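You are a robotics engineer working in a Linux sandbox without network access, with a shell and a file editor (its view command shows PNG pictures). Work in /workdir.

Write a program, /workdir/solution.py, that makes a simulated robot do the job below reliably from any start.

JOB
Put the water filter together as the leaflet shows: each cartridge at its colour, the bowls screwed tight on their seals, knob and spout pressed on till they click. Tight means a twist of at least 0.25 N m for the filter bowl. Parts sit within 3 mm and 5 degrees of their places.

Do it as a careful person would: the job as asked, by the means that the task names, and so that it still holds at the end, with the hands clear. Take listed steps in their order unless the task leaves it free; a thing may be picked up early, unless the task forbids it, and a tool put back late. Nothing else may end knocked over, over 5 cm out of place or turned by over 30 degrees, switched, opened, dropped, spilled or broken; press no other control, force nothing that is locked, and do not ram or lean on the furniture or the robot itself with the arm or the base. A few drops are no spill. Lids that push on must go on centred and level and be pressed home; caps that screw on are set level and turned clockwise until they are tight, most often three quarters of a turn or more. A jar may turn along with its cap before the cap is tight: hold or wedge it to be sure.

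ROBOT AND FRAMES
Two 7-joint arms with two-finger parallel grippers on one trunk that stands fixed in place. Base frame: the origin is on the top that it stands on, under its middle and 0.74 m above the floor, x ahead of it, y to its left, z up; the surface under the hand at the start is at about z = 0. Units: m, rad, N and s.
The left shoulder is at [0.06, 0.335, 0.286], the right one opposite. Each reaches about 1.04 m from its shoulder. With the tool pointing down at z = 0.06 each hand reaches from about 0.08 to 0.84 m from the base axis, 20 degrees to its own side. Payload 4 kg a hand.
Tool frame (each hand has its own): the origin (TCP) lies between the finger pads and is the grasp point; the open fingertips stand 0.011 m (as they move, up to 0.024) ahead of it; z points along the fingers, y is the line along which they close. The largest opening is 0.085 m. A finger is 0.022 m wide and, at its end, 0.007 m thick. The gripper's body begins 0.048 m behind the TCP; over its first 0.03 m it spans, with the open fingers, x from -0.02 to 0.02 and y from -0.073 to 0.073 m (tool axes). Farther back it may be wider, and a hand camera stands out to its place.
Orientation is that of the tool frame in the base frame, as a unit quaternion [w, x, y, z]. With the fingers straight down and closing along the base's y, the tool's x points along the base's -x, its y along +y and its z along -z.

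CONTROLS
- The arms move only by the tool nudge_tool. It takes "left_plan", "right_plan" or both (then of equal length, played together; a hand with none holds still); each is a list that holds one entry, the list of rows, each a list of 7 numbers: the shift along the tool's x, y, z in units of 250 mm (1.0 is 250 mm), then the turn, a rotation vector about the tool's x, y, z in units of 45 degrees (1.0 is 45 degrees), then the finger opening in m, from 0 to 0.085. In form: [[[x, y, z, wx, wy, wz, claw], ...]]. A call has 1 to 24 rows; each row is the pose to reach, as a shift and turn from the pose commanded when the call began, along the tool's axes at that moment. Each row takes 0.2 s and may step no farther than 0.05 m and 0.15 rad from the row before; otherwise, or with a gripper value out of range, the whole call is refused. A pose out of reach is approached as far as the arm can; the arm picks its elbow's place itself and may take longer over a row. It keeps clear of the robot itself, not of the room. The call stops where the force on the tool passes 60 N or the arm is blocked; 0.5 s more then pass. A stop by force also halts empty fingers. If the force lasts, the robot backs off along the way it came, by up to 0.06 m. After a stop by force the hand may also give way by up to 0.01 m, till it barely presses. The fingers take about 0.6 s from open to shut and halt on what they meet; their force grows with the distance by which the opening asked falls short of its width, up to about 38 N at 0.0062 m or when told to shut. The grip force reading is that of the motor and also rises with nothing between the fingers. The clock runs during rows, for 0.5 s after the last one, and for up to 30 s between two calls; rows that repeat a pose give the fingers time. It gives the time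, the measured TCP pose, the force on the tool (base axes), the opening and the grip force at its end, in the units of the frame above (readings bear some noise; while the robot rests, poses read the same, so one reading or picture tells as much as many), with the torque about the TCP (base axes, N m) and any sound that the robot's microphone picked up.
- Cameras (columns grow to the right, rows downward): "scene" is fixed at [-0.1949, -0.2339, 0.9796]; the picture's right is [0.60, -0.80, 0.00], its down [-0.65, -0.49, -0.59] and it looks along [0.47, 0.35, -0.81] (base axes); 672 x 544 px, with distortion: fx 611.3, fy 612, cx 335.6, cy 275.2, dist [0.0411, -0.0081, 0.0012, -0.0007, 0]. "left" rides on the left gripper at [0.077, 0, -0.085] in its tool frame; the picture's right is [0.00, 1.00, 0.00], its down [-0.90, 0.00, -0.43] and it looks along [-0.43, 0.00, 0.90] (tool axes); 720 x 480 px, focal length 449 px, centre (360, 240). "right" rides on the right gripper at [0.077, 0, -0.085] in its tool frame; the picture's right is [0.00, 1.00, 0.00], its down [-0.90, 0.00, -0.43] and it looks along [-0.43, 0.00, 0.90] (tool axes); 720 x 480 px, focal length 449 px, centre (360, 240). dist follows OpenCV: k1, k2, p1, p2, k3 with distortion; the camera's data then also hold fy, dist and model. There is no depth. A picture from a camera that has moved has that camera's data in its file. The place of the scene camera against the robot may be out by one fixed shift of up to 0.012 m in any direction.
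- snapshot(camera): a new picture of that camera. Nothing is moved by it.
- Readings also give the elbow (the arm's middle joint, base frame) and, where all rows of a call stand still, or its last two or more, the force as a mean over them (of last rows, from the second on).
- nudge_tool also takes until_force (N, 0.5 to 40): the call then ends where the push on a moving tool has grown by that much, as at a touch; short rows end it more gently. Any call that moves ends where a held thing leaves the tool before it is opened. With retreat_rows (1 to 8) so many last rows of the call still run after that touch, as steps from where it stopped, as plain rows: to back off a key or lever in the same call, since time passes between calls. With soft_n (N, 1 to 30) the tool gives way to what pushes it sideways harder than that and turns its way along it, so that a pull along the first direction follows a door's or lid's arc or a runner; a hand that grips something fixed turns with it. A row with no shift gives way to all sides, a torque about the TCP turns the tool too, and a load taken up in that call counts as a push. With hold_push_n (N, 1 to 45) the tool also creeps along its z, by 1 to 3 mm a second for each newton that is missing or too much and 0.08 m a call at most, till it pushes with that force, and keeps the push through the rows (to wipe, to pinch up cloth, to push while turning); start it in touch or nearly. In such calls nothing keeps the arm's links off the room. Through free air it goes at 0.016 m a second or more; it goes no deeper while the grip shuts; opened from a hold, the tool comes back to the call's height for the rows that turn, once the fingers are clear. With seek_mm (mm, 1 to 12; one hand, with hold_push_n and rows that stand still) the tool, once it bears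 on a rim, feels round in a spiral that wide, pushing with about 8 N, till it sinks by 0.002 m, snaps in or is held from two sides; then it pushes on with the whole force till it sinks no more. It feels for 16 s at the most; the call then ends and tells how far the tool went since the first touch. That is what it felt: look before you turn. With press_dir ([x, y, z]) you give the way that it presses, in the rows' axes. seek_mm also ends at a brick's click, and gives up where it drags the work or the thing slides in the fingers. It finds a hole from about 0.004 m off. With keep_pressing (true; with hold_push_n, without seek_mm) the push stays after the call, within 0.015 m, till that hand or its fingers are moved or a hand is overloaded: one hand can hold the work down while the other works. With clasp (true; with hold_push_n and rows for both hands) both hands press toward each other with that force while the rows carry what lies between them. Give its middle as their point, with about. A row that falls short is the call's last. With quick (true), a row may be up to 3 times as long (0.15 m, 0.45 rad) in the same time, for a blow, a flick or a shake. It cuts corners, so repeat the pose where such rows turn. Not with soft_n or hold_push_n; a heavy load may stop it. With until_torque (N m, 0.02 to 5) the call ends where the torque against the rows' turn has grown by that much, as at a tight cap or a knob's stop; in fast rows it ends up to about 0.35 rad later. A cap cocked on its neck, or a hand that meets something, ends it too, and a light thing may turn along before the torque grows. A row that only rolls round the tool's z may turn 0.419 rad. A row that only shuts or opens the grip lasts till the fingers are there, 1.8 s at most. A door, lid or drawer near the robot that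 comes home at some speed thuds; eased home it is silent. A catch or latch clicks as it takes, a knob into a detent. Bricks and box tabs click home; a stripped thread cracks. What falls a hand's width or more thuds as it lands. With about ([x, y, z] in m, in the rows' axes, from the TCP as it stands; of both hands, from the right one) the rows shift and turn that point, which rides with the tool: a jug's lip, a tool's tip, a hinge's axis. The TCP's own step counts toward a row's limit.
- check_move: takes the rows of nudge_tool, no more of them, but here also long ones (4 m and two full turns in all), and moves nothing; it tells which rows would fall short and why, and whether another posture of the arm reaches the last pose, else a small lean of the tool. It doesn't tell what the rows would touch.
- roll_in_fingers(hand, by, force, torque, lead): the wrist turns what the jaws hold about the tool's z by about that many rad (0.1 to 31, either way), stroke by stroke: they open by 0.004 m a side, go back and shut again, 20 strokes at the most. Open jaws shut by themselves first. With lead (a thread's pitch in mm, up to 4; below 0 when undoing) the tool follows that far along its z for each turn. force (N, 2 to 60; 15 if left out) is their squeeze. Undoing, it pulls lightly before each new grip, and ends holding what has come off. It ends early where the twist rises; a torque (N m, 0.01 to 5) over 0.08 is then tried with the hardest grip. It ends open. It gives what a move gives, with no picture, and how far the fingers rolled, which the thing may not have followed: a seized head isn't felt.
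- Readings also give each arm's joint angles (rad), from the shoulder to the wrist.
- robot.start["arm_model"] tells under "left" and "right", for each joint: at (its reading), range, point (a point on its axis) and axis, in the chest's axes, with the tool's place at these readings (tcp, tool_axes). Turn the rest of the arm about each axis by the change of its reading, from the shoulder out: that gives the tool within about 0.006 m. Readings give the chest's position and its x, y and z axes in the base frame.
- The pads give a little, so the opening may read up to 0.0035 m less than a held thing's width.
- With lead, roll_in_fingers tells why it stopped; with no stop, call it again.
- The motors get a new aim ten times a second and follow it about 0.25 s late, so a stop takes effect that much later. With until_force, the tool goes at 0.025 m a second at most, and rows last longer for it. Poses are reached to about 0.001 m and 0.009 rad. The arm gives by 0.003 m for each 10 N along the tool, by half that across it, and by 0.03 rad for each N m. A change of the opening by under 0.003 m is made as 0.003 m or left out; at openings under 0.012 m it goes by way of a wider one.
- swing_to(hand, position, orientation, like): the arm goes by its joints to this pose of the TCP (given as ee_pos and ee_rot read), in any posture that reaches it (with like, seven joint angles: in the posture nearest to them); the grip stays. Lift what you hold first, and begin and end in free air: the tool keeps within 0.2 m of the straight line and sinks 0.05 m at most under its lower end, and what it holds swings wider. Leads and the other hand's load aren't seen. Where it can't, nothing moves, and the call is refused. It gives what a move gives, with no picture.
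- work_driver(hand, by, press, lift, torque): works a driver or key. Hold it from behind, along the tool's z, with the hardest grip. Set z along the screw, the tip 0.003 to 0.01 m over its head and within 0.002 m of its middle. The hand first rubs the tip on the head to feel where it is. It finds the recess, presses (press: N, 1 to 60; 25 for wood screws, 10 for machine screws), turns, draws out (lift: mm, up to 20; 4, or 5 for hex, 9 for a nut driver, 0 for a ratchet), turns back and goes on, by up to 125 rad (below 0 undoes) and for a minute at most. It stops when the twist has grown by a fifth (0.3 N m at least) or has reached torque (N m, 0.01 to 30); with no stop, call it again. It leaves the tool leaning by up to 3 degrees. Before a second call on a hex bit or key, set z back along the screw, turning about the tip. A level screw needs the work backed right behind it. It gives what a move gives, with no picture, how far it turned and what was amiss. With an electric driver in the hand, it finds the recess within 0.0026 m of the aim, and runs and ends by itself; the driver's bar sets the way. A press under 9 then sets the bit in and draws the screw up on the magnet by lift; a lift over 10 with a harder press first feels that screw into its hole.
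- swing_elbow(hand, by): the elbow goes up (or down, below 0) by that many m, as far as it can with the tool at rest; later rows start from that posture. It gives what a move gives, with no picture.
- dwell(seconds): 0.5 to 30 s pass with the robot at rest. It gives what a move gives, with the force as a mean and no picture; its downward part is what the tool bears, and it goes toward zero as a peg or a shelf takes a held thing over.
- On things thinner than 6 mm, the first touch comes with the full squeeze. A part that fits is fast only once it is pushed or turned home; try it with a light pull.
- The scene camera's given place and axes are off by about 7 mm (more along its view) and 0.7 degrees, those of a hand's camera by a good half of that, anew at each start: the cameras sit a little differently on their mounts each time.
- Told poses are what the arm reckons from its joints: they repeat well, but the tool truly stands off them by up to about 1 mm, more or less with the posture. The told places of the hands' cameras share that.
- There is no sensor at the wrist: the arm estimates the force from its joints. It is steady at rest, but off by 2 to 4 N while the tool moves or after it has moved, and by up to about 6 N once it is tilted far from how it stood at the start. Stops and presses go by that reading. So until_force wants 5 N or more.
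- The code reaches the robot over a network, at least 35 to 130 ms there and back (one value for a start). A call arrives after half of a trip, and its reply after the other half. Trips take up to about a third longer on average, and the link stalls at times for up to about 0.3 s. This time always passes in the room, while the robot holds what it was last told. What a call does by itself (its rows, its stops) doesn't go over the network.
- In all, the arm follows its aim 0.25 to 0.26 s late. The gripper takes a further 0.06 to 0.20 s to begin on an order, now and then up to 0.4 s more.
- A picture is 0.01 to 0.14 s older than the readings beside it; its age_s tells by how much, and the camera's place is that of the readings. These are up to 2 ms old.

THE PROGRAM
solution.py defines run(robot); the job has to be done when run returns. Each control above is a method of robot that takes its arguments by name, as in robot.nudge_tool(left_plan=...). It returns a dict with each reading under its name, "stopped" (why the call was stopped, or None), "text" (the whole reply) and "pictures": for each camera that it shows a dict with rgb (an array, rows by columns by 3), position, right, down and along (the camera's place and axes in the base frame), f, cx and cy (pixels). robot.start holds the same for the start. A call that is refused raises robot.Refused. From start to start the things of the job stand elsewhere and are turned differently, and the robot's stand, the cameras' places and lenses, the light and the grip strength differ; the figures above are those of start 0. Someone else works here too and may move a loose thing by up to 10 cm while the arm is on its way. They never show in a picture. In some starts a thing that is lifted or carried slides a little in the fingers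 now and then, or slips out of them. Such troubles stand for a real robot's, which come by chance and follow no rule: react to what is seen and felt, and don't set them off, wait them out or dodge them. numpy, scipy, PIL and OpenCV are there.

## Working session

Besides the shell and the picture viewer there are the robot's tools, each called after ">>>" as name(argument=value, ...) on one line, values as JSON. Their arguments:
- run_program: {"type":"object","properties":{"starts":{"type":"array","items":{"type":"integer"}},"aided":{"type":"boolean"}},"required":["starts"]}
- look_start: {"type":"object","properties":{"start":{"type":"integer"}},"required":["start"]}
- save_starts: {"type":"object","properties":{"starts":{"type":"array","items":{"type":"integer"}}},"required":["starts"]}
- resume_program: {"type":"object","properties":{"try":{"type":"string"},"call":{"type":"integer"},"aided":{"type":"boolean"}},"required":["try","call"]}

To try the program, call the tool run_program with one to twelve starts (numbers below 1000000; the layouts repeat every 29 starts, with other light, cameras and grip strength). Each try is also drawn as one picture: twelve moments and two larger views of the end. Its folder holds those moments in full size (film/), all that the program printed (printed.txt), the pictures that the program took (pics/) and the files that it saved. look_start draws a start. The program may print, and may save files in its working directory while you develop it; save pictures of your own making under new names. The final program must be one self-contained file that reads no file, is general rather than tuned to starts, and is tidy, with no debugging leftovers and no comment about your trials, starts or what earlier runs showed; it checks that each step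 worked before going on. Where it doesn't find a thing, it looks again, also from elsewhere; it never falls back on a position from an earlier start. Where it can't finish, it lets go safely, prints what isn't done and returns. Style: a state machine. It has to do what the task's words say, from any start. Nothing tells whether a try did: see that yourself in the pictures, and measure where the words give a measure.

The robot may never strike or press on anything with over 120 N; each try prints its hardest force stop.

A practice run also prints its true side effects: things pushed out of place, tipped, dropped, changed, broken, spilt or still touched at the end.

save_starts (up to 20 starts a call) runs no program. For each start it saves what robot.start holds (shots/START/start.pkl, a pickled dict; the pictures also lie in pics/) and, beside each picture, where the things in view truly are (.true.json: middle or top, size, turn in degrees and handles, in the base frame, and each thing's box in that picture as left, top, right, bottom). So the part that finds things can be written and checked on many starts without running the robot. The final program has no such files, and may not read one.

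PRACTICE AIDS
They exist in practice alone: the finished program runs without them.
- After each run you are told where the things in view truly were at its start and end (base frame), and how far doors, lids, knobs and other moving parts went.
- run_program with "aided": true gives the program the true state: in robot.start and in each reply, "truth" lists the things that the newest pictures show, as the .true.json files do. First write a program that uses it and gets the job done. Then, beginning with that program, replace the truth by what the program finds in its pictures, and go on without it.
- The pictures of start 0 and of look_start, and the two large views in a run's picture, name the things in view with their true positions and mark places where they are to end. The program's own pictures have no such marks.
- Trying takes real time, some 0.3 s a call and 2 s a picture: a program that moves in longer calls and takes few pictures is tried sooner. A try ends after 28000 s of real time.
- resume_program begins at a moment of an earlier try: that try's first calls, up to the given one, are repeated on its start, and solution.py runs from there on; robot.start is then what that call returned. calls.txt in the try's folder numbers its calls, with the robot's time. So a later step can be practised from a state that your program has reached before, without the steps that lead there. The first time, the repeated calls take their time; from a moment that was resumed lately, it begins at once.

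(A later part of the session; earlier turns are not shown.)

```bash
cd /workdir/dev && cat lastpics.py; ls ../runs/072_start533/pics | grep png | tail -28 | tr '\n' ' '
```

```text
import sys,glob,cv2,numpy as np
ims=[]
for a in sys.argv[1:]:
    d,ii=a.split(':'); fs=sorted(glob.glob('/workdir/runs/%s/pics/*.png'%d))
    for i in ii.split(','):
        im=cv2.imread(fs[int(i)]); im=cv2.resize(im,(720,480)); cv2.putText(im,d[-3:]+' '+i+' '+fs[int(i)].split('/')[-1],(3,20),0,.7,(0,255,255),2); ims.append(im)
n=3 if len(ims)>4 else 2
while len(ims)%n: ims.append(0*ims[0])
m=np.vstack([np.hstack(ims[i:i+n]) for i in range(0,len(ims),n)])
if n==3: m=cv2.resize(m,None,fx=.7,fy=.7,interpolation=cv2.INTER_AREA)
cv2.imwrite('/workdir/view/m.png',m)
418_right.png 427_left.png 436_left.png 464_right.png 467_right.png 470_right.png 473_right.png 477_right.png 487_right.png 510_right.png 514_right.png 517_right.png 526_right.png 530_right.png 533_right.png 540_left.png 555_right.png 558_right.png 568_left.png 578_left.png 586_left.png 600_left.png 603_left.png 606_left.png 615_left.png 619_left.png 622_right.png 640_right.png 
```

View /workdir/runs/072_start533/film.png

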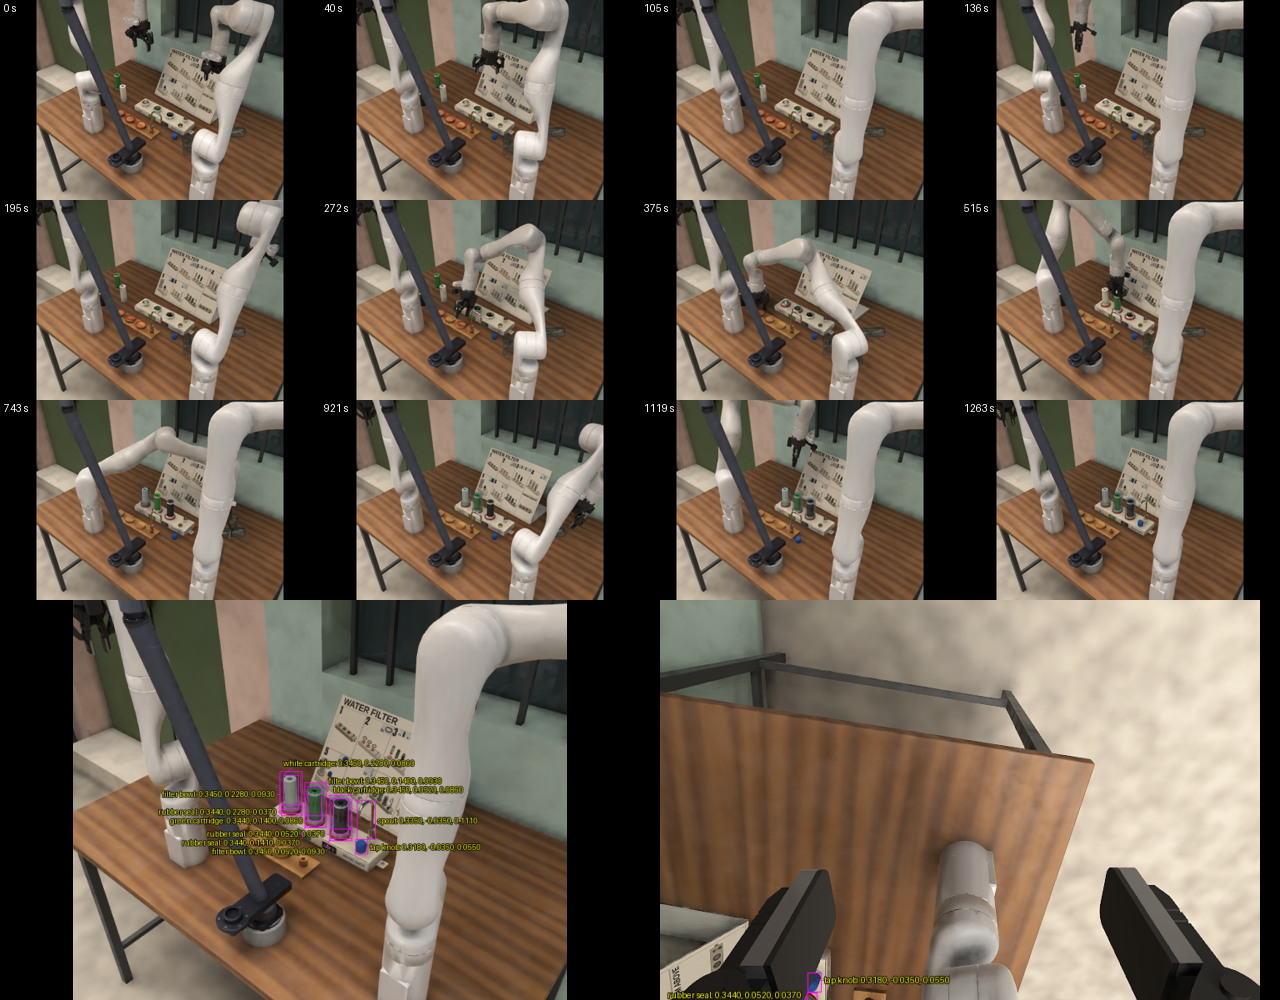

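```bash
cd /workdir/dev && python lastpics.py 072_start533:-19,-18,-17,-16,-15,-14,-13,-12,-11,-10,-9,-8 && sed -n 505,585p ../runs/072_start533/calls.txt | awk '{printf "%s:%s ", $1,$4}'
```

```text
505:nudge_tool 506:snapshot 507:nudge_tool 508:swing_to 509:swing_to 510:swing_to 511:swing_to 512:swing_to 513:swing_to 514:swing_to 515:nudge_tool 516:snapshot 517:nudge_tool 518:nudge_tool 519:nudge_tool 520:nudge_tool 521:nudge_tool 522:nudge_tool 523:nudge_tool 524:swing_to 525:nudge_tool 526:snapshot 527:nudge_tool 528:nudge_tool 529:nudge_tool 530:nudge_tool 531:check_move 532:nudge_tool 533:snapshot 534:check_move 535:nudge_tool 536:nudge_tool 537:nudge_tool 538:nudge_tool 539:nudge_tool 540:nudge_tool 541:nudge_tool 542:nudge_tool 543:nudge_tool 544:nudge_tool 545:check_move 546:nudge_tool 547:snapshot 548:check_move 549:nudge_tool 550:snapshot 551:check_move 552:nudge_tool 553:snapshot 554:nudge_tool 555:nudge_tool 556:nudge_tool 557:nudge_tool 558:nudge_tool 559:nudge_tool 560:nudge_tool 561:nudge_tool 562:snapshot 563:nudge_tool 564:check_move 565:nudge_tool 566:snapshot 567:check_move 568:nudge_tool 569:snapshot 570:nudge_tool 571:nudge_tool 572:nudge_tool 573:nudge_tool 574:nudge_tool 575:nudge_tool 576:nudge_tool 577:nudge_tool 578:nudge_tool 579:nudge_tool 580:nudge_tool 581:swing_to 582:swing_to 583:swing_to 584:check_move 585:nudge_tool 
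```

View /workdir/view/m.png

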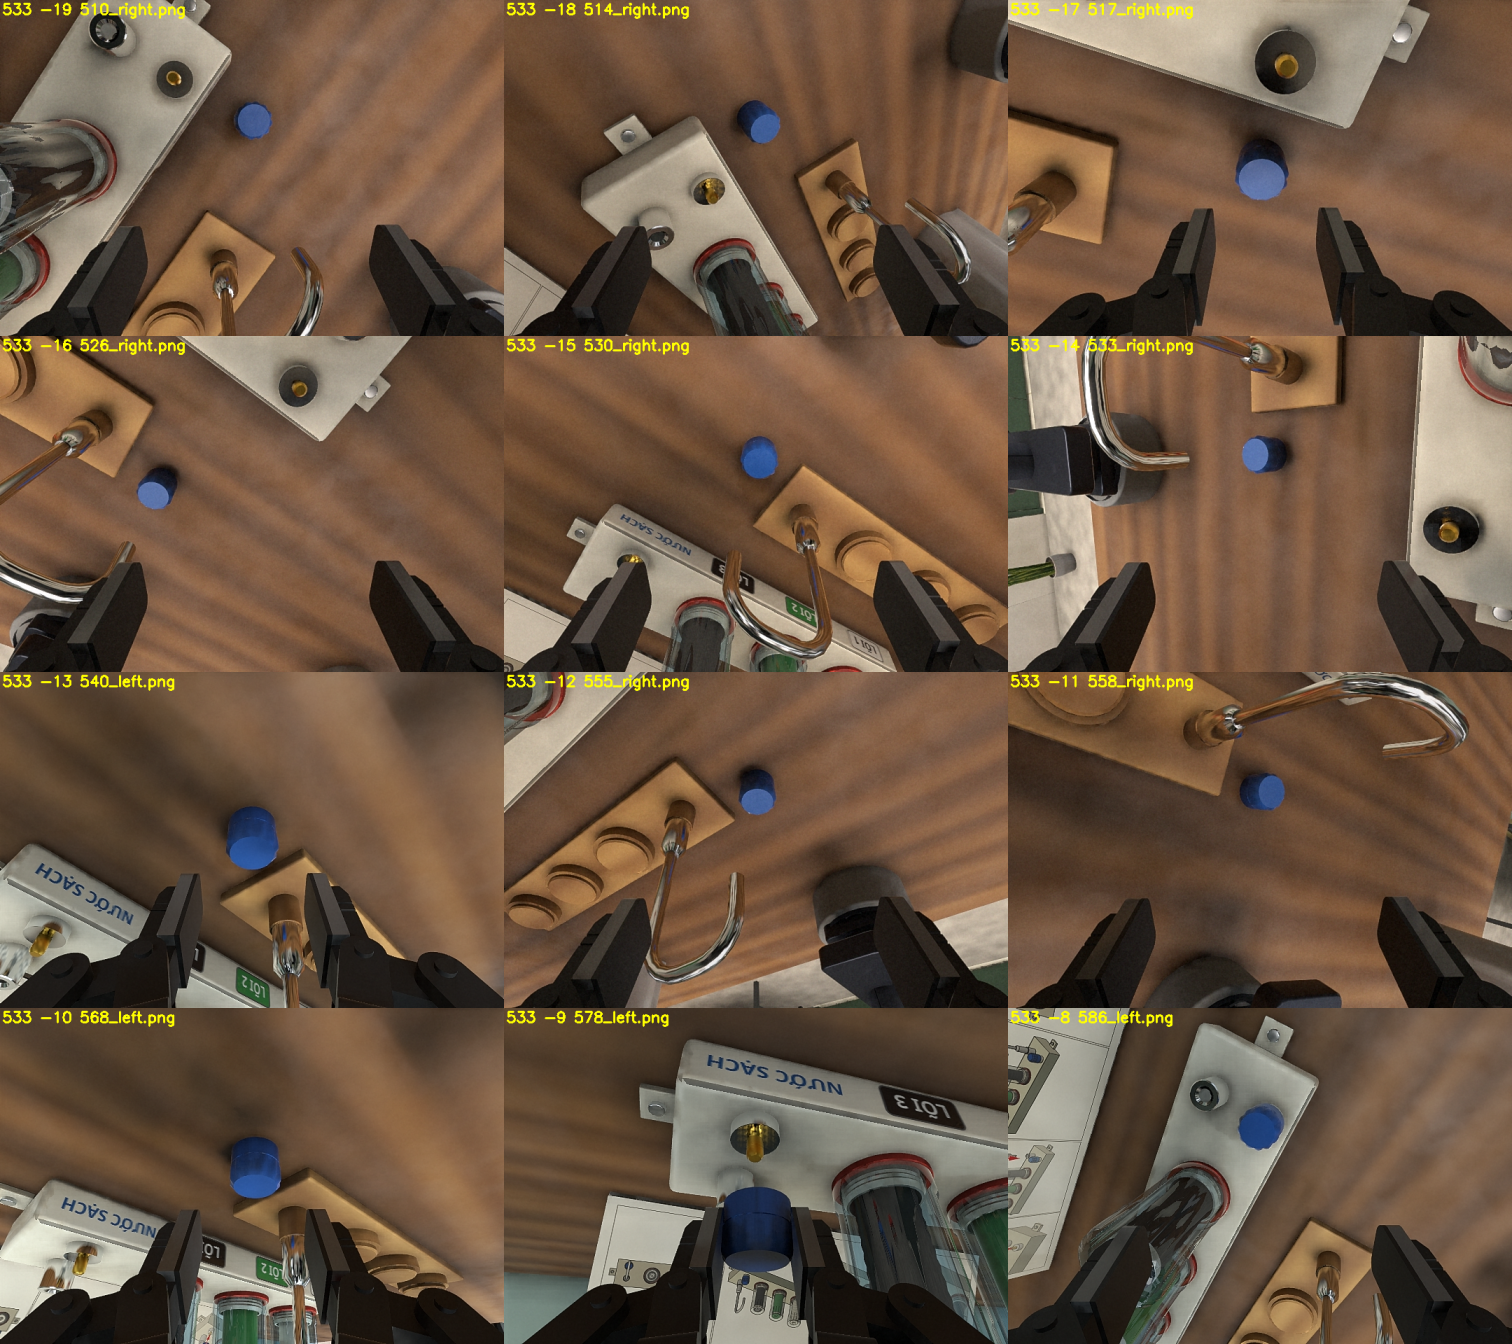

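>>> run_program(starts=[541,542,543,544,545,546,547,548,549,550,551,552])

```text
start 541: the program ran to its end; ended at 1343 s after 653 calls; force stops 0; side effects: none; picture: runs/073_start541/film.png
truly, at the start (base frame, m): rubber seal middle [0.181, 0.126, 0.023], turned -92.0 degrees; white cartridge middle [0.294, 0.401, 0.052], turned 110.0 degrees; rubber seal middle [0.178, 0.046, 0.023], turned -92.0 degrees; green cartridge middle [0.184, 0.424, 0.052], turned -61.0 degrees; rubber seal middle [0.175, -0.034, 0.023], turned -92.0 degrees; black cartridge middle [0.03, 0.187, 0.052], turned 142.0 degrees; filter bowl middle [0.171, -0.262, 0.028], turned -88.0 degrees; filter bowl middle [0.366, -0.266, 0.028], turned 179.0 degrees; filter bowl middle [0.244, -0.391, 0.028], turned -87.0 degrees; spout middle [0.171, -0.138, 0.086], turned -2.0 degrees; tap knob middle [0.065, -0.083, 0.013], turned 139.0 degrees; leaflet middle [0.528, 0.04, 0.133], turned -84.0 degrees
truly, at the end (base frame, m): rubber seal middle [0.296, 0.177, 0.037], turned -140.0 degrees; rubber seal middle [0.296, 0.09, 0.037], turned -136.0 degrees; green cartridge middle [0.295, 0.09, 0.086], turned -33.0 degrees; rubber seal middle [0.295, 0.001, 0.037], turned -147.0 degrees; black cartridge middle [0.295, 0.002, 0.086], turned 95.0 degrees; filter bowl middle [0.295, 0.09, 0.093], turned -176.0 degrees; filter bowl middle [0.295, 0.178, 0.093], turned -142.0 degrees; filter bowl middle [0.295, 0.002, 0.093], turned 104.0 degrees; spout middle [0.285, -0.085, 0.111], turned -89.0 degrees; tap knob middle [0.268, -0.085, 0.055], turned -149.0 degrees
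Setback in pick: the fingers met something on their way to the bowl.
Setback in pick: the right arm finds no way to a resting place.
The water filter is put together.

start 542: the program ran to its end; ended at 1358 s after 711 calls; force stops 0; side effects: none; picture: runs/073_start542/film.png
truly, at the start (base frame, m): rubber seal middle [0.724, 0.08, 0.023], turned -177.0 degrees; white cartridge middle [0.821, -0.006, 0.052], turned 60.0 degrees; rubber seal middle [0.645, 0.076, 0.023], turned -177.0 degrees; green cartridge middle [0.881, 0.079, 0.052], turned -16.0 degrees; rubber seal middle [0.565, 0.072, 0.023], turned -177.0 degrees; black cartridge middle [0.808, 0.104, 0.052], turned -119.0 degrees; filter bowl middle [0.214, 0.129, 0.028], turned 74.0 degrees; filter bowl middle [0.296, -0.111, 0.028], turned 14.0 degrees; filter bowl middle [0.147, -0.154, 0.028], turned 15.0 degrees; spout middle [0.46, 0.066, 0.086], turned -87.0 degrees; tap knob middle [0.476, 0.18, 0.013], turned -60.0 degrees; leaflet middle [0.484, -0.302, 0.133], turned 179.0 degrees
truly, at the end (base frame, m): rubber seal middle [0.502, -0.045, 0.037], turned 147.0 degrees; white cartridge middle [0.678, -0.044, 0.086], turned 88.0 degrees; rubber seal middle [0.678, -0.045, 0.037], turned 56.0 degrees; green cartridge middle [0.59, -0.045, 0.086], turned -85.0 degrees; rubber seal middle [0.589, -0.045, 0.037], turned 135.0 degrees; black cartridge middle [0.503, -0.045, 0.086], turned 152.0 degrees; filter bowl middle [0.59, -0.045, 0.093], turned 76.0 degrees; filter bowl middle [0.678, -0.045, 0.093], turned -5.0 degrees; filter bowl middle [0.502, -0.045, 0.093], turned -92.0 degrees; spout middle [0.415, -0.035, 0.111], turned -180.0 degrees;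 tap knob middle [0.415, -0.018, 0.055], turned -88.0 degrees; leaflet middle [0.484, -0.302, 0.133], turned 179.0 degrees
Setback in bring: the part slipped out of the left hand.
Setback in examine: the pictures of the spout don't agree.
Setback in pick: the fingers met something on their way to the spout.
Setback in pick: the fingers met something on their way to the spout.
Setback in bring: the spout is no longer in the fingers.
The water filter is put together.

start 543: the program ran to its end; ended at 1971 s after 1151 calls; force stops 0; side effects: wf bowl1 on the floor; picture: runs/073_start543/film.png
truly, at the start (base frame, m): rubber seal middle [0.217, 0.276, 0.023], turned -86.0 degrees; white cartridge middle [0.484, 0.329, 0.052], turned 94.0 degrees; rubber seal middle [0.223, 0.196, 0.023], turned -86.0 degrees; green cartridge middle [0.348, 0.44, 0.052], turned 0.0 degrees; rubber seal middle [0.229, 0.116, 0.023], turned -86.0 degrees; black cartridge middle [0.223, 0.401, 0.052], turned -150.0 degrees; filter bowl middle [0.119, -0.098, 0.028], turned 147.0 degrees; filter bowl middle [0.508, -0.167, 0.028], turned 55.0 degrees; filter bowl middle [0.36, -0.239, 0.028], turned -61.0 degrees; spout middle [0.237, 0.012, 0.086], turned 4.0 degrees; tap knob middle [0.303, -0.063, 0.013], turned -167.0 degrees; leaflet middle [0.629, 0.155, 0.133], turned -93.0 degrees; parts board middle [0.226, 0.164, 0.016], turned -86.0 degrees
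truly, at the end (base frame, m): white cartridge middle [0.395, 0.229, 0.086], turned 75.0 degrees; rubber seal middle [0.395, 0.228, 0.037], turned -77.0 degrees; filter bowl middle [0.119, -0.098, 0.028], turned 147.0 degrees; filter bowl middle [0.36, -0.239, 0.028], turned -61.0 degrees; spout middle [0.237, 0.012, 0.086], turned 4.0 degrees; tap knob middle [0.303, -0.063, 0.013], turned -167.0 degrees
Setback in bring: the part slipped out of the right hand.
Not done: bowl at the white neck, bowl at the green neck, bowl at the black neck, knob, spout, finding the bowl.

start 544: the program ran to its end; ended at 1239 s after 574 calls; force stops 0; side effects: none; picture: runs/073_start544/film.png
truly, at the start (base frame, m): rubber seal middle [0.229, 0.318, 0.023], turned -80.0 degrees; white cartridge middle [0.459, 0.414, 0.052], turned -46.0 degrees; rubber seal middle [0.242, 0.239, 0.023], turned -80.0 degrees; green cartridge middle [0.259, 0.504, 0.052], turned -31.0 degrees; rubber seal middle [0.256, 0.16, 0.023], turned -80.0 degrees; black cartridge middle [0.395, 0.378, 0.052], turned 117.0 degrees; filter bowl middle [0.299, -0.283, 0.028], turned -107.0 degrees; filter bowl middle [0.411, -0.147, 0.028], turned 95.0 degrees; filter bowl middle [0.439, -0.306, 0.028], turned 8.0 degrees; spout middle [0.273, 0.057, 0.086], turned 10.0 degrees; tap knob middle [0.244, -0.132, 0.013], turned -159.0 degrees; leaflet middle [0.621, 0.114, 0.133], turned -92.0 degrees; parts board middle [0.248, 0.207, 0.016], turned -80.0 degrees
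truly, at the end (base frame, m): rubber seal middle [0.395, 0.051, 0.037], turned -105.0 degrees; white cartridge middle [0.396, 0.228, 0.086], turned -74.0 degrees; rubber seal middle [0.394, 0.228, 0.037], turned -81.0 degrees; green cartridge middle [0.394, 0.14, 0.086], turned -31.0 degrees; rubber seal middle [0.396, 0.14, 0.037], turned -131.0 degrees; black cartridge middle [0.394, 0.052, 0.086], turned 69.0 degrees; filter bowl middle [0.395, 0.14, 0.093], turned 147.0 degrees; filter bowl middle [0.395, 0.228, 0.093], turned -18.0 degrees; filter bowl middle [0.395, 0.052, 0.093], turned 101.0 degrees; spout middle [0.385, -0.034, 0.111], turned -91.0 degrees; tap knob middle [0.368, -0.035, 0.055], turned -144.0 degrees
Setback in pick: the part slipped out of the right hand.
The water filter is put together.

start 545: the program ran to its end; ended at 1510 s after 827 calls; force stops 0; side effects: none; picture: runs/073_start545/film.png
truly, at the start (base frame, m): rubber seal middle [0.145, 0.199, 0.023], turned -74.0 degrees; white cartridge middle [0.275, 0.333, 0.052], turned -109.0 degrees; rubber seal middle [0.167, 0.123, 0.023], turned -74.0 degrees; green cartridge middle [0.206, 0.374, 0.052], turned -95.0 degrees; rubber seal middle [0.19, 0.046, 0.023], turned -74.0 degrees; black cartridge middle [0.295, 0.243, 0.052], turned -132.0 degrees; filter bowl middle [0.208, -0.308, 0.028], turned -85.0 degrees; filter bowl middle [0.515, -0.187, 0.028], turned 124.0 degrees; filter bowl middle [0.45, -0.328, 0.028], turned 161.0 degrees; spout middle [0.219, -0.054, 0.086], turned 16.0 degrees; tap knob middle [0.245, -0.158, 0.013], turned 142.0 degrees; leaflet middle [0.583, 0.112, 0.133], turned -97.0 degrees
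truly, at the end (base frame, m): white cartridge middle [0.344, 0.178, 0.086], turned -58.0 degrees; rubber seal middle [0.345, 0.179, 0.037], turned -75.0 degrees; green cartridge middle [0.346, 0.09, 0.086], turned -118.0 degrees; rubber seal middle [0.344, 0.09, 0.037], turned -84.0 degrees; filter bowl middle [0.345, 0.09, 0.102], turned -150.0 degrees; filter bowl middle [0.345, 0.178, 0.093], turned 71.0 degrees; filter bowl middle [0.45, -0.328, 0.028], turned 161.0 degrees; spout middle [0.219, -0.054, 0.086], turned 16.0 degrees; tap knob middle [0.245, -0.158, 0.013], turned 142.0 degrees
Setback in screw: the bowl is not on its neck.
Not done: bowl at the green neck, bowl at the black neck, knob, spout, finding the bowl.

start 546: the program ran to its end; ended at 1093 s after 550 calls; force stops 0; side effects: none; picture: runs/073_start546/film.png
truly, at the start (base frame, m): white cartridge middle [0.476, 0.131, 0.052], turned 118.0 degrees; rubber seal middle [0.224, 0.023, 0.023], turned -82.0 degrees; green cartridge middle [0.55, 0.31, 0.052], turned -130.0 degrees; rubber seal middle [0.235, -0.056, 0.023], turned -82.0 degrees; black cartridge middle [0.404, 0.174, 0.052], turned -156.0 degrees; filter bowl middle [0.226, -0.336, 0.028], turned -142.0 degrees; filter bowl middle [0.443, -0.384, 0.029], turned 94.0 degrees; filter bowl middle [0.419, -0.523, 0.028], turned 38.0 degrees; spout middle [0.251, -0.159, 0.086], turned 8.0 degrees; tap knob middle [0.333, -0.232, 0.013], turned 95.0 degrees; leaflet middle [0.623, -0.099, 0.133], turned -93.0 degrees; parts board middle [0.228, -0.008, 0.016], turned -82.0 degrees
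truly, at the end (base frame, m): rubber seal middle [0.394, 0.028, 0.037], turned -90.0 degrees; white cartridge middle [0.396, 0.028, 0.086], turned 97.0 degrees; rubber seal middle [0.394, -0.06, 0.037], turned -89.0 degrees; green cartridge middle [0.395, -0.06, 0.086], turned -172.0 degrees; rubber seal middle [0.394, -0.148, 0.037], turned -88.0 degrees; black cartridge middle [0.396, -0.148, 0.086], turned 177.0 degrees; filter bowl middle [0.395, -0.06, 0.093], turned 170.0 degrees; filter bowl middle [0.395, -0.148, 0.093], turned 48.0 degrees; filter bowl middle [0.395, 0.028, 0.093], turned 39.0 degrees; spout middle [0.385, -0.235, 0.111], turned -90.0 degrees; tap knob middle [0.368, -0.235, 0.055], turned 114.0 degrees
Setback in bring: the part slipped out of the left hand.
The water filter is put together.

start 547: the program ran to its end; ended at 1108 s after 528 calls; force stops 0; side effects: none; picture: runs/073_start547/film.png
truly, at the start (base frame, m): rubber seal middle [0.253, 0.291, 0.023], turned -86.0 degrees; white cartridge middle [0.493, 0.416, 0.052], turned -68.0 degrees; rubber seal middle [0.259, 0.211, 0.023], turned -86.0 degrees; green cartridge middle [0.388, 0.443, 0.052], turned -75.0 degrees; rubber seal middle [0.265, 0.132, 0.023], turned -86.0 degrees; black cartridge middle [0.376, 0.353, 0.052], turned 91.0 degrees; filter bowl middle [0.269, -0.225, 0.028], turned -96.0 degrees; filter bowl middle [0.435, -0.163, 0.028], turned -103.0 degrees; filter bowl middle [0.385, -0.321, 0.028], turned -172.0 degrees; spout middle [0.272, 0.027, 0.086], turned 4.0 degrees; tap knob middle [0.319, -0.155, 0.013], turned 55.0 degrees; leaflet middle [0.639, 0.115, 0.133], turned -89.0 degrees; parts board middle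 [0.261, 0.179, 0.016], turned -86.0 degrees
truly, at the end (base frame, m): rubber seal middle [0.394, 0.052, 0.037], turned -100.0 degrees; white cartridge middle [0.395, 0.228, 0.086], turned -96.0 degrees; rubber seal middle [0.394, 0.228, 0.037], turned -74.0 degrees; green cartridge middle [0.395, 0.14, 0.086], turned -120.0 degrees; rubber seal middle [0.395, 0.139, 0.037], turned -136.0 degrees; black cartridge middle [0.395, 0.052, 0.086], turned 7.0 degrees; filter bowl middle [0.395, 0.14, 0.093], turned 145.0 degrees; filter bowl middle [0.395, 0.228, 0.093], turned 145.0 degrees; filter bowl middle [0.395, 0.052, 0.093], turned -154.0 degrees; spout middle [0.385, -0.034, 0.111], turned -93.0 degrees; tap knob middle [0.368, -0.035, 0.055], turned 65.0 degrees
The water filter is put together.

start 548: the program ran to its end; ended at 1129 s after 564 calls; force stops 0; side effects: none; picture: runs/073_start548/film.png
truly, at the start (base frame, m): rubber seal middle [0.254, 0.218, 0.023], turned -99.0 degrees; white cartridge middle [0.354, 0.461, 0.052], turned -2.0 degrees; rubber seal middle [0.242, 0.139, 0.023], turned -99.0 degrees; green cartridge middle [0.451, 0.511, 0.052], turned 89.0 degrees; rubber seal middle [0.23, 0.059, 0.023], turned -99.0 degrees; black cartridge middle [0.375, 0.402, 0.052], turned 151.0 degrees; filter bowl middle [0.296, -0.214, 0.028], turned 24.0 degrees; filter bowl middle [0.563, -0.206, 0.028], turned 9.0 degrees; filter bowl middle [0.432, -0.233, 0.028], turned -5.0 degrees; spout middle [0.214, -0.044, 0.086], turned -9.0 degrees; tap knob middle [0.336, -0.089, 0.013], turned 140.0 degrees; leaflet middle [0.613, 0.123, 0.133], turned -99.0 degrees; parts board middle [0.237, 0.107, 0.016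], turned -99.0 degrees
truly, at the end (base frame, m): rubber seal middle [0.395, 0.228, 0.037], turned -86.0 degrees; white cartridge middle [0.395, 0.229, 0.086], turned -35.0 degrees; rubber seal middle [0.396, 0.14, 0.037], turned -136.0 degrees; green cartridge middle [0.395, 0.141, 0.086], turned 34.0 degrees; rubber seal middle [0.394, 0.053, 0.037], turned -111.0 degrees; black cartridge middle [0.394, 0.052, 0.086], turned 58.0 degrees; filter bowl middle [0.395, 0.228, 0.093], turned -170.0 degrees; filter bowl middle [0.395, 0.052, 0.093], turned -36.0 degrees; filter bowl middle [0.395, 0.14, 0.093], turned -169.0 degrees; spout middle [0.385, -0.035, 0.111], turned -90.0 degrees; tap knob middle [0.368, -0.035, 0.055], turned 136.0 degrees
Setback in bring: the part slipped out of the right hand.
The water filter is put together.

start 549: the program ran to its end; ended at 1108 s after 528 calls; force stops 0; side effects: none; picture: runs/073_start549/film.png
truly, at the start (base frame, m): rubber seal middle [0.265, 0.232, 0.023], turned -106.0 degrees; white cartridge middle [0.479, 0.305, 0.052], turned -46.0 degrees; rubber seal middle [0.242, 0.155, 0.023], turned -106.0 degrees; green cartridge middle [0.482, 0.405, 0.052], turned 15.0 degrees; rubber seal middle [0.22, 0.079, 0.023], turned -106.0 degrees; black cartridge middle [0.306, 0.327, 0.052], turned -35.0 degrees; filter bowl middle [0.311, -0.169, 0.054], turned -116.0 degrees; filter bowl middle [0.537, -0.18, 0.028], turned 126.0 degrees; filter bowl middle [0.367, -0.314, 0.028], turned 167.0 degrees; spout middle [0.191, -0.022, 0.086], turned -16.0 degrees; tap knob middle [0.208, -0.111, 0.013], turned 39.0 degrees; leaflet middle [0.633, 0.153, 0.133], turned -91.0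 degrees; parts board middle [0.233, 0.125, 0.016], turned -106.0 degrees
truly, at the end (base frame, m): rubber seal middle [0.394, 0.228, 0.037], turned -105.0 degrees; white cartridge middle [0.394, 0.228, 0.086], turned -58.0 degrees; rubber seal middle [0.395, 0.14, 0.037], turned -105.0 degrees; green cartridge middle [0.395, 0.141, 0.086], turned -31.0 degrees; rubber seal middle [0.395, 0.052, 0.037], turned -97.0 degrees; black cartridge middle [0.394, 0.052, 0.086], turned 22.0 degrees; filter bowl middle [0.395, 0.228, 0.093], turned -82.0 degrees; filter bowl middle [0.395, 0.14, 0.093], turned 87.0 degrees; filter bowl middle [0.395, 0.052, 0.093], turned -152.0 degrees; spout middle [0.385, -0.034, 0.111], turned -91.0 degrees; tap knob middle [0.368, -0.035, 0.055], turned 82.0 degrees
The water filter is put together.

start 550: the program ran to its end; ended at 1148 s after 548 calls; force stops 0; side effects: none; picture: runs/073_start550/film.png
truly, at the start (base frame, m): rubber seal middle [0.186, 0.251, 0.023], turned -76.0 degrees; white cartridge middle [0.384, 0.346, 0.052], turned 29.0 degrees; rubber seal middle [0.206, 0.173, 0.023], turned -76.0 degrees; green cartridge middle [0.316, 0.389, 0.052], turned -99.0 degrees; rubber seal middle [0.226, 0.096, 0.023], turned -76.0 degrees; black cartridge middle [0.342, 0.478, 0.052], turned -32.0 degrees; filter bowl middle [0.324, -0.188, 0.028], turned -59.0 degrees; filter bowl middle [0.507, -0.124, 0.028], turned 71.0 degrees; filter bowl middle [0.384, -0.33, 0.028], turned -157.0 degrees; spout middle [0.252, -0.005, 0.086], turned 14.0 degrees; tap knob middle [0.296, -0.079, 0.013], turned -3.0 degrees; leaflet middle [0.651, 0.166, 0.133], turned -94.0 degrees; parts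 board middle [0.214, 0.142, 0.016], turned -76.0 degrees
truly, at the end (base frame, m): rubber seal middle [0.394, 0.052, 0.037], turned -90.0 degrees; white cartridge middle [0.395, 0.229, 0.086], turned 15.0 degrees; rubber seal middle [0.394, 0.228, 0.037], turned -63.0 degrees; green cartridge middle [0.395, 0.14, 0.086], turned -71.0 degrees; rubber seal middle [0.395, 0.14, 0.037], turned -76.0 degrees; black cartridge middle [0.395, 0.053, 0.086], turned -140.0 degrees; filter bowl middle [0.395, 0.14, 0.093], turned 99.0 degrees; filter bowl middle [0.395, 0.228, 0.093], turned -4.0 degrees; filter bowl middle [0.395, 0.052, 0.093], turned 149.0 degrees; spout middle [0.385, -0.035, 0.111], turned -89.0 degrees; tap knob middle [0.368, -0.035, 0.055], turned 33.0 degrees
Setback in loosen: the fingers met something on their way to the seal.
The water filter is put together.

start 551: the program ran to its end; ended at 1169 s after 531 calls; force stops 0; side effects: none; picture: runs/073_start551/film.png
truly, at the start (base frame, m): rubber seal middle [0.244, 0.319, 0.023], turned -87.0 degrees; white cartridge middle [0.453, 0.507, 0.052], turned -85.0 degrees; rubber seal middle [0.248, 0.239, 0.023], turned -87.0 degrees; green cartridge middle [0.326, 0.573, 0.052], turned 80.0 degrees; rubber seal middle [0.252, 0.16, 0.023], turned -87.0 degrees; black cartridge middle [0.177, 0.42, 0.052], turned -42.0 degrees; filter bowl middle [0.193, -0.097, 0.028], turned -83.0 degrees; filter bowl middle [0.413, -0.061, 0.028], turned 94.0 degrees; filter bowl middle [0.447, -0.258, 0.028], turned 146.0 degrees; spout middle [0.257, 0.055, 0.086], turned 3.0 degrees; tap knob middle [0.12, 0.05, 0.013], turned 103.0 degrees; leaflet middle [0.627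, 0.27, 0.133], turned -97.0 degrees; parts board middle [0.249, 0.208, 0.016], turned -87.0 degrees
truly, at the end (base frame, m): rubber seal middle [0.394, 0.327, 0.037], turned -59.0 degrees; white cartridge middle [0.395, 0.327, 0.086], turned -108.0 degrees; rubber seal middle [0.395, 0.24, 0.037], turned -78.0 degrees; green cartridge middle [0.394, 0.24, 0.086], turned 27.0 degrees; rubber seal middle [0.395, 0.153, 0.037], turned -120.0 degrees; black cartridge middle [0.395, 0.153, 0.086], turned -7.0 degrees; filter bowl middle [0.395, 0.24, 0.093], turned 160.0 degrees; filter bowl middle [0.395, 0.328, 0.093], turned -19.0 degrees; filter bowl middle [0.395, 0.152, 0.093], turned -137.0 degrees; spout middle [0.385, 0.065, 0.111], turned -89.0 degrees; tap knob middle [0.368, 0.065, 0.055], turned 77.0 degrees
The water filter is put together.

start 552: the program ran to its end; ended at 1122 s after 539 calls; force stops 0; side effects: none; picture: runs/073_start552/film.png
truly, at the start (base frame, m): rubber seal middle [0.261, 0.2, 0.023], turned -100.0 degrees; white cartridge middle [0.448, 0.344, 0.052], turned 166.0 degrees; rubber seal middle [0.247, 0.121, 0.023], turned -100.0 degrees; green cartridge middle [0.421, 0.448, 0.052], turned -64.0 degrees; rubber seal middle [0.234, 0.042, 0.023], turned -100.0 degrees; black cartridge middle [0.338, 0.38, 0.052], turned -111.0 degrees; filter bowl middle [0.242, -0.243, 0.028], turned -123.0 degrees; filter bowl middle [0.529, -0.096, 0.028], turned -104.0 degrees; filter bowl middle [0.424, -0.234, 0.028], turned -99.0 degrees; spout middle [0.216, -0.061, 0.086], turned -10.0 degrees; tap knob middle [0.119, -0.104, 0.013], turned -70.0 degrees; leaflet middle [0.637, 0.226, 0.133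], turned -98.0 degrees; parts board middle [0.242, 0.09, 0.016], turned -100.0 degrees
truly, at the end (base frame, m): rubber seal middle [0.394, 0.228, 0.037], turned -90.0 degrees; white cartridge middle [0.395, 0.229, 0.086], turned 154.0 degrees; rubber seal middle [0.394, 0.14, 0.037], turned -106.0 degrees; green cartridge middle [0.395, 0.14, 0.086], turned -114.0 degrees; rubber seal middle [0.394, 0.052, 0.037], turned -104.0 degrees; black cartridge middle [0.394, 0.052, 0.086], turned -157.0 degrees; filter bowl middle [0.395, 0.052, 0.093], turned 127.0 degrees; filter bowl middle [0.395, 0.228, 0.093], turned -175.0 degrees; filter bowl middle [0.395, 0.14, 0.093], turned 137.0 degrees; spout middle [0.385, -0.035, 0.111], turned -90.0 degrees; tap knob middle [0.368, -0.035, 0.055], turned -32.0 degrees
Setback in pick: the part slipped out of the left hand.
The water filter is put together.
```

View /workdir/runs/073_start545/film.png

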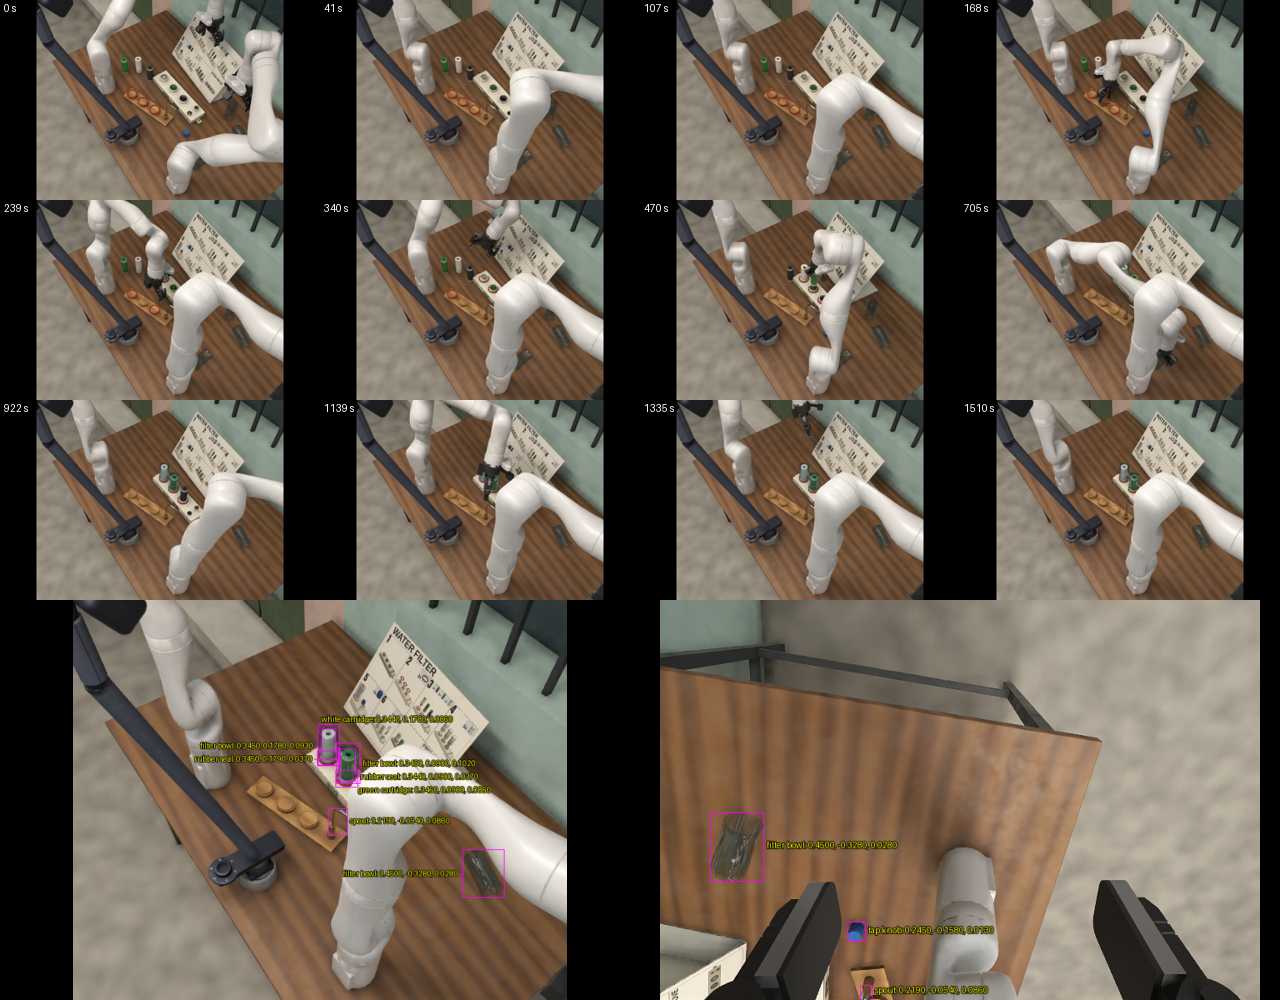

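```bash
cd /workdir/runs/073_start545 && grep -n roll_in calls.txt; ls pics | grep png | tr '\n' ' '; sed -n 365,440p calls.txt | awk '{printf "%s:%s:%s ", $1,$2,$4}'
```

```text
360:360 629.6 s roll_in_fingers
361:361 669.5 s roll_in_fingers
000_left.png 000_right.png 000_scene.png 005_right.png 010_left.png 015_right.png 023_left.png 027_left.png 035_right.png 038_right.png 044_right.png 047_right.png 052_right.png 056_right.png 066_left.png 070_left.png 073_left.png 078_left.png 082_left.png 085_left.png 096_right.png 114_left.png 117_left.png 126_right.png 137_right.png 151_left.png 155_left.png 158_left.png 166_right.png 189_left.png 192_left.png 195_left.png 205_left.png 215_left.png 218_left.png 221_left.png 224_left.png 235_right.png 248_right.png 251_right.png 255_right.png 262_right.png 271_right.png 279_left.png 282_left.png 285_left.png 295_left.png 304_left.png 307_left.png 311_left.png 317_right.png 327_right.png 339_left.png 342_left.png 346_left.png 352_right.png 361_right.png 370_right.png 373_right.png 376_right.png 379_right.png 388_right.png 413_right.png 416_right.png 423_left.png 435_left.png 450_right.png 453_right.png 456_right.png 465_right.png 487_left.png 490_left.png 497_right.png 500_right.png 506_left.png 510_left.png 513_left.png 520_right.png 523_right.png 527_right.png 530_right.png 533_right.png 536_right.png 540_right.png 543_right.png 547_right.png 555_left.png 563_left.png 566_left.png 571_left.png 574_left.png 577_left.png 582_left.png 590_right.png 595_left.png 601_left.png 607_right.png 610_right.png 616_left.png 621_right.png 624_right.png 630_left.png 633_left.png 636_left.png 639_left.png 647_right.png 650_right.png 656_left.png 662_right.png 667_left.png 671_left.png 674_left.png 678_left.png 683_left.png 688_left.png 694_right.png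 701_left.png 704_left.png 711_right.png 717_left.png 724_left.png 733_right.png 736_right.png 739_right.png 742_right.png 746_right.png 749_right.png 752_right.png 755_right.png 758_right.png 761_right.png 764_right.png 771_left.png 778_right.png 784_left.png 788_left.png 791_left.png 794_left.png 797_left.png 800_left.png 806_right.png 812_left.png 815_left.png 818_left.png 821_left.png 824_left.png 827_left.png 834_right.png 839_right.png 846_left.png 851_right.png 854_right.png 861_left.png 867_left.png 872_right.png 875_right.png 878_right.png 880_right.png 883_right.png 365:673.5:nudge_tool 366:675.5:nudge_tool 367:676.2:nudge_tool 368:676.5:check_move 369:679.1:nudge_tool 370:679.2:snapshot 371:679.6:check_move 372:681.5:nudge_tool 373:681.5:snapshot 374:687.8:swing_to 375:690.3:swing_to 376:692.8:swing_to 377:692.9:check_move 378:697.6:nudge_tool 379:702.3:nudge_tool 380:702.4:snapshot 381:704.0:nudge_tool 382:705.5:nudge_tool 383:706.2:nudge_tool 384:709.4:nudge_tool 385:710.5:nudge_tool 386:712.0:nudge_tool 387:713.2:nudge_tool 388:719.9:swing_to 389:727.2:swing_to 390:728.3:nudge_tool 391:728.4:snapshot 392:729.9:nudge_tool 393:730.6:nudge_tool 394:731.4:nudge_tool 395:734.3:nudge_tool 396:735.3:nudge_tool 397:736.5:nudge_tool 398:738.3:nudge_tool 399:741.8:swing_to 400:745.3:swing_to 401:748.7:swing_to 402:749.7:nudge_tool 403:749.8:check_move 404:754.7:nudge_tool 405:754.7:snapshot 406:755.1:check_move 407:757.6:nudge_tool 408:757.7:snapshot 409:760.0:check_move 410:762.3:nudge_tool 411:762.4:snapshot 412:763.2:nudge_tool 413:766.3:nudge_tool 414:767.3:nudge_tool 415:768.7:nudge_tool 416:769.6:nudge_tool 417:773.6:swing_to 418:777.6:swing_to 419:778.6:nudge_tool 420:778.7:snapshot 421:781.4:nudge_tool 422:782.1:nudge_tool 423:785.6:nudge_tool 424:789.0:nudge_tool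 425:789.9:nudge_tool 426:791.2:nudge_tool 427:791.4:check_move 428:794.4:nudge_tool 429:796.3:nudge_tool 430:797.0:nudge_tool 431:797.8:nudge_tool 432:797.9:check_move 433:798.8:nudge_tool 434:799.9:nudge_tool 435:802.9:swing_to 436:805.9:swing_to 437:808.8:swing_to 438:811.5:swing_to 439:814.6:swing_to 440:818.5:swing_to 
```

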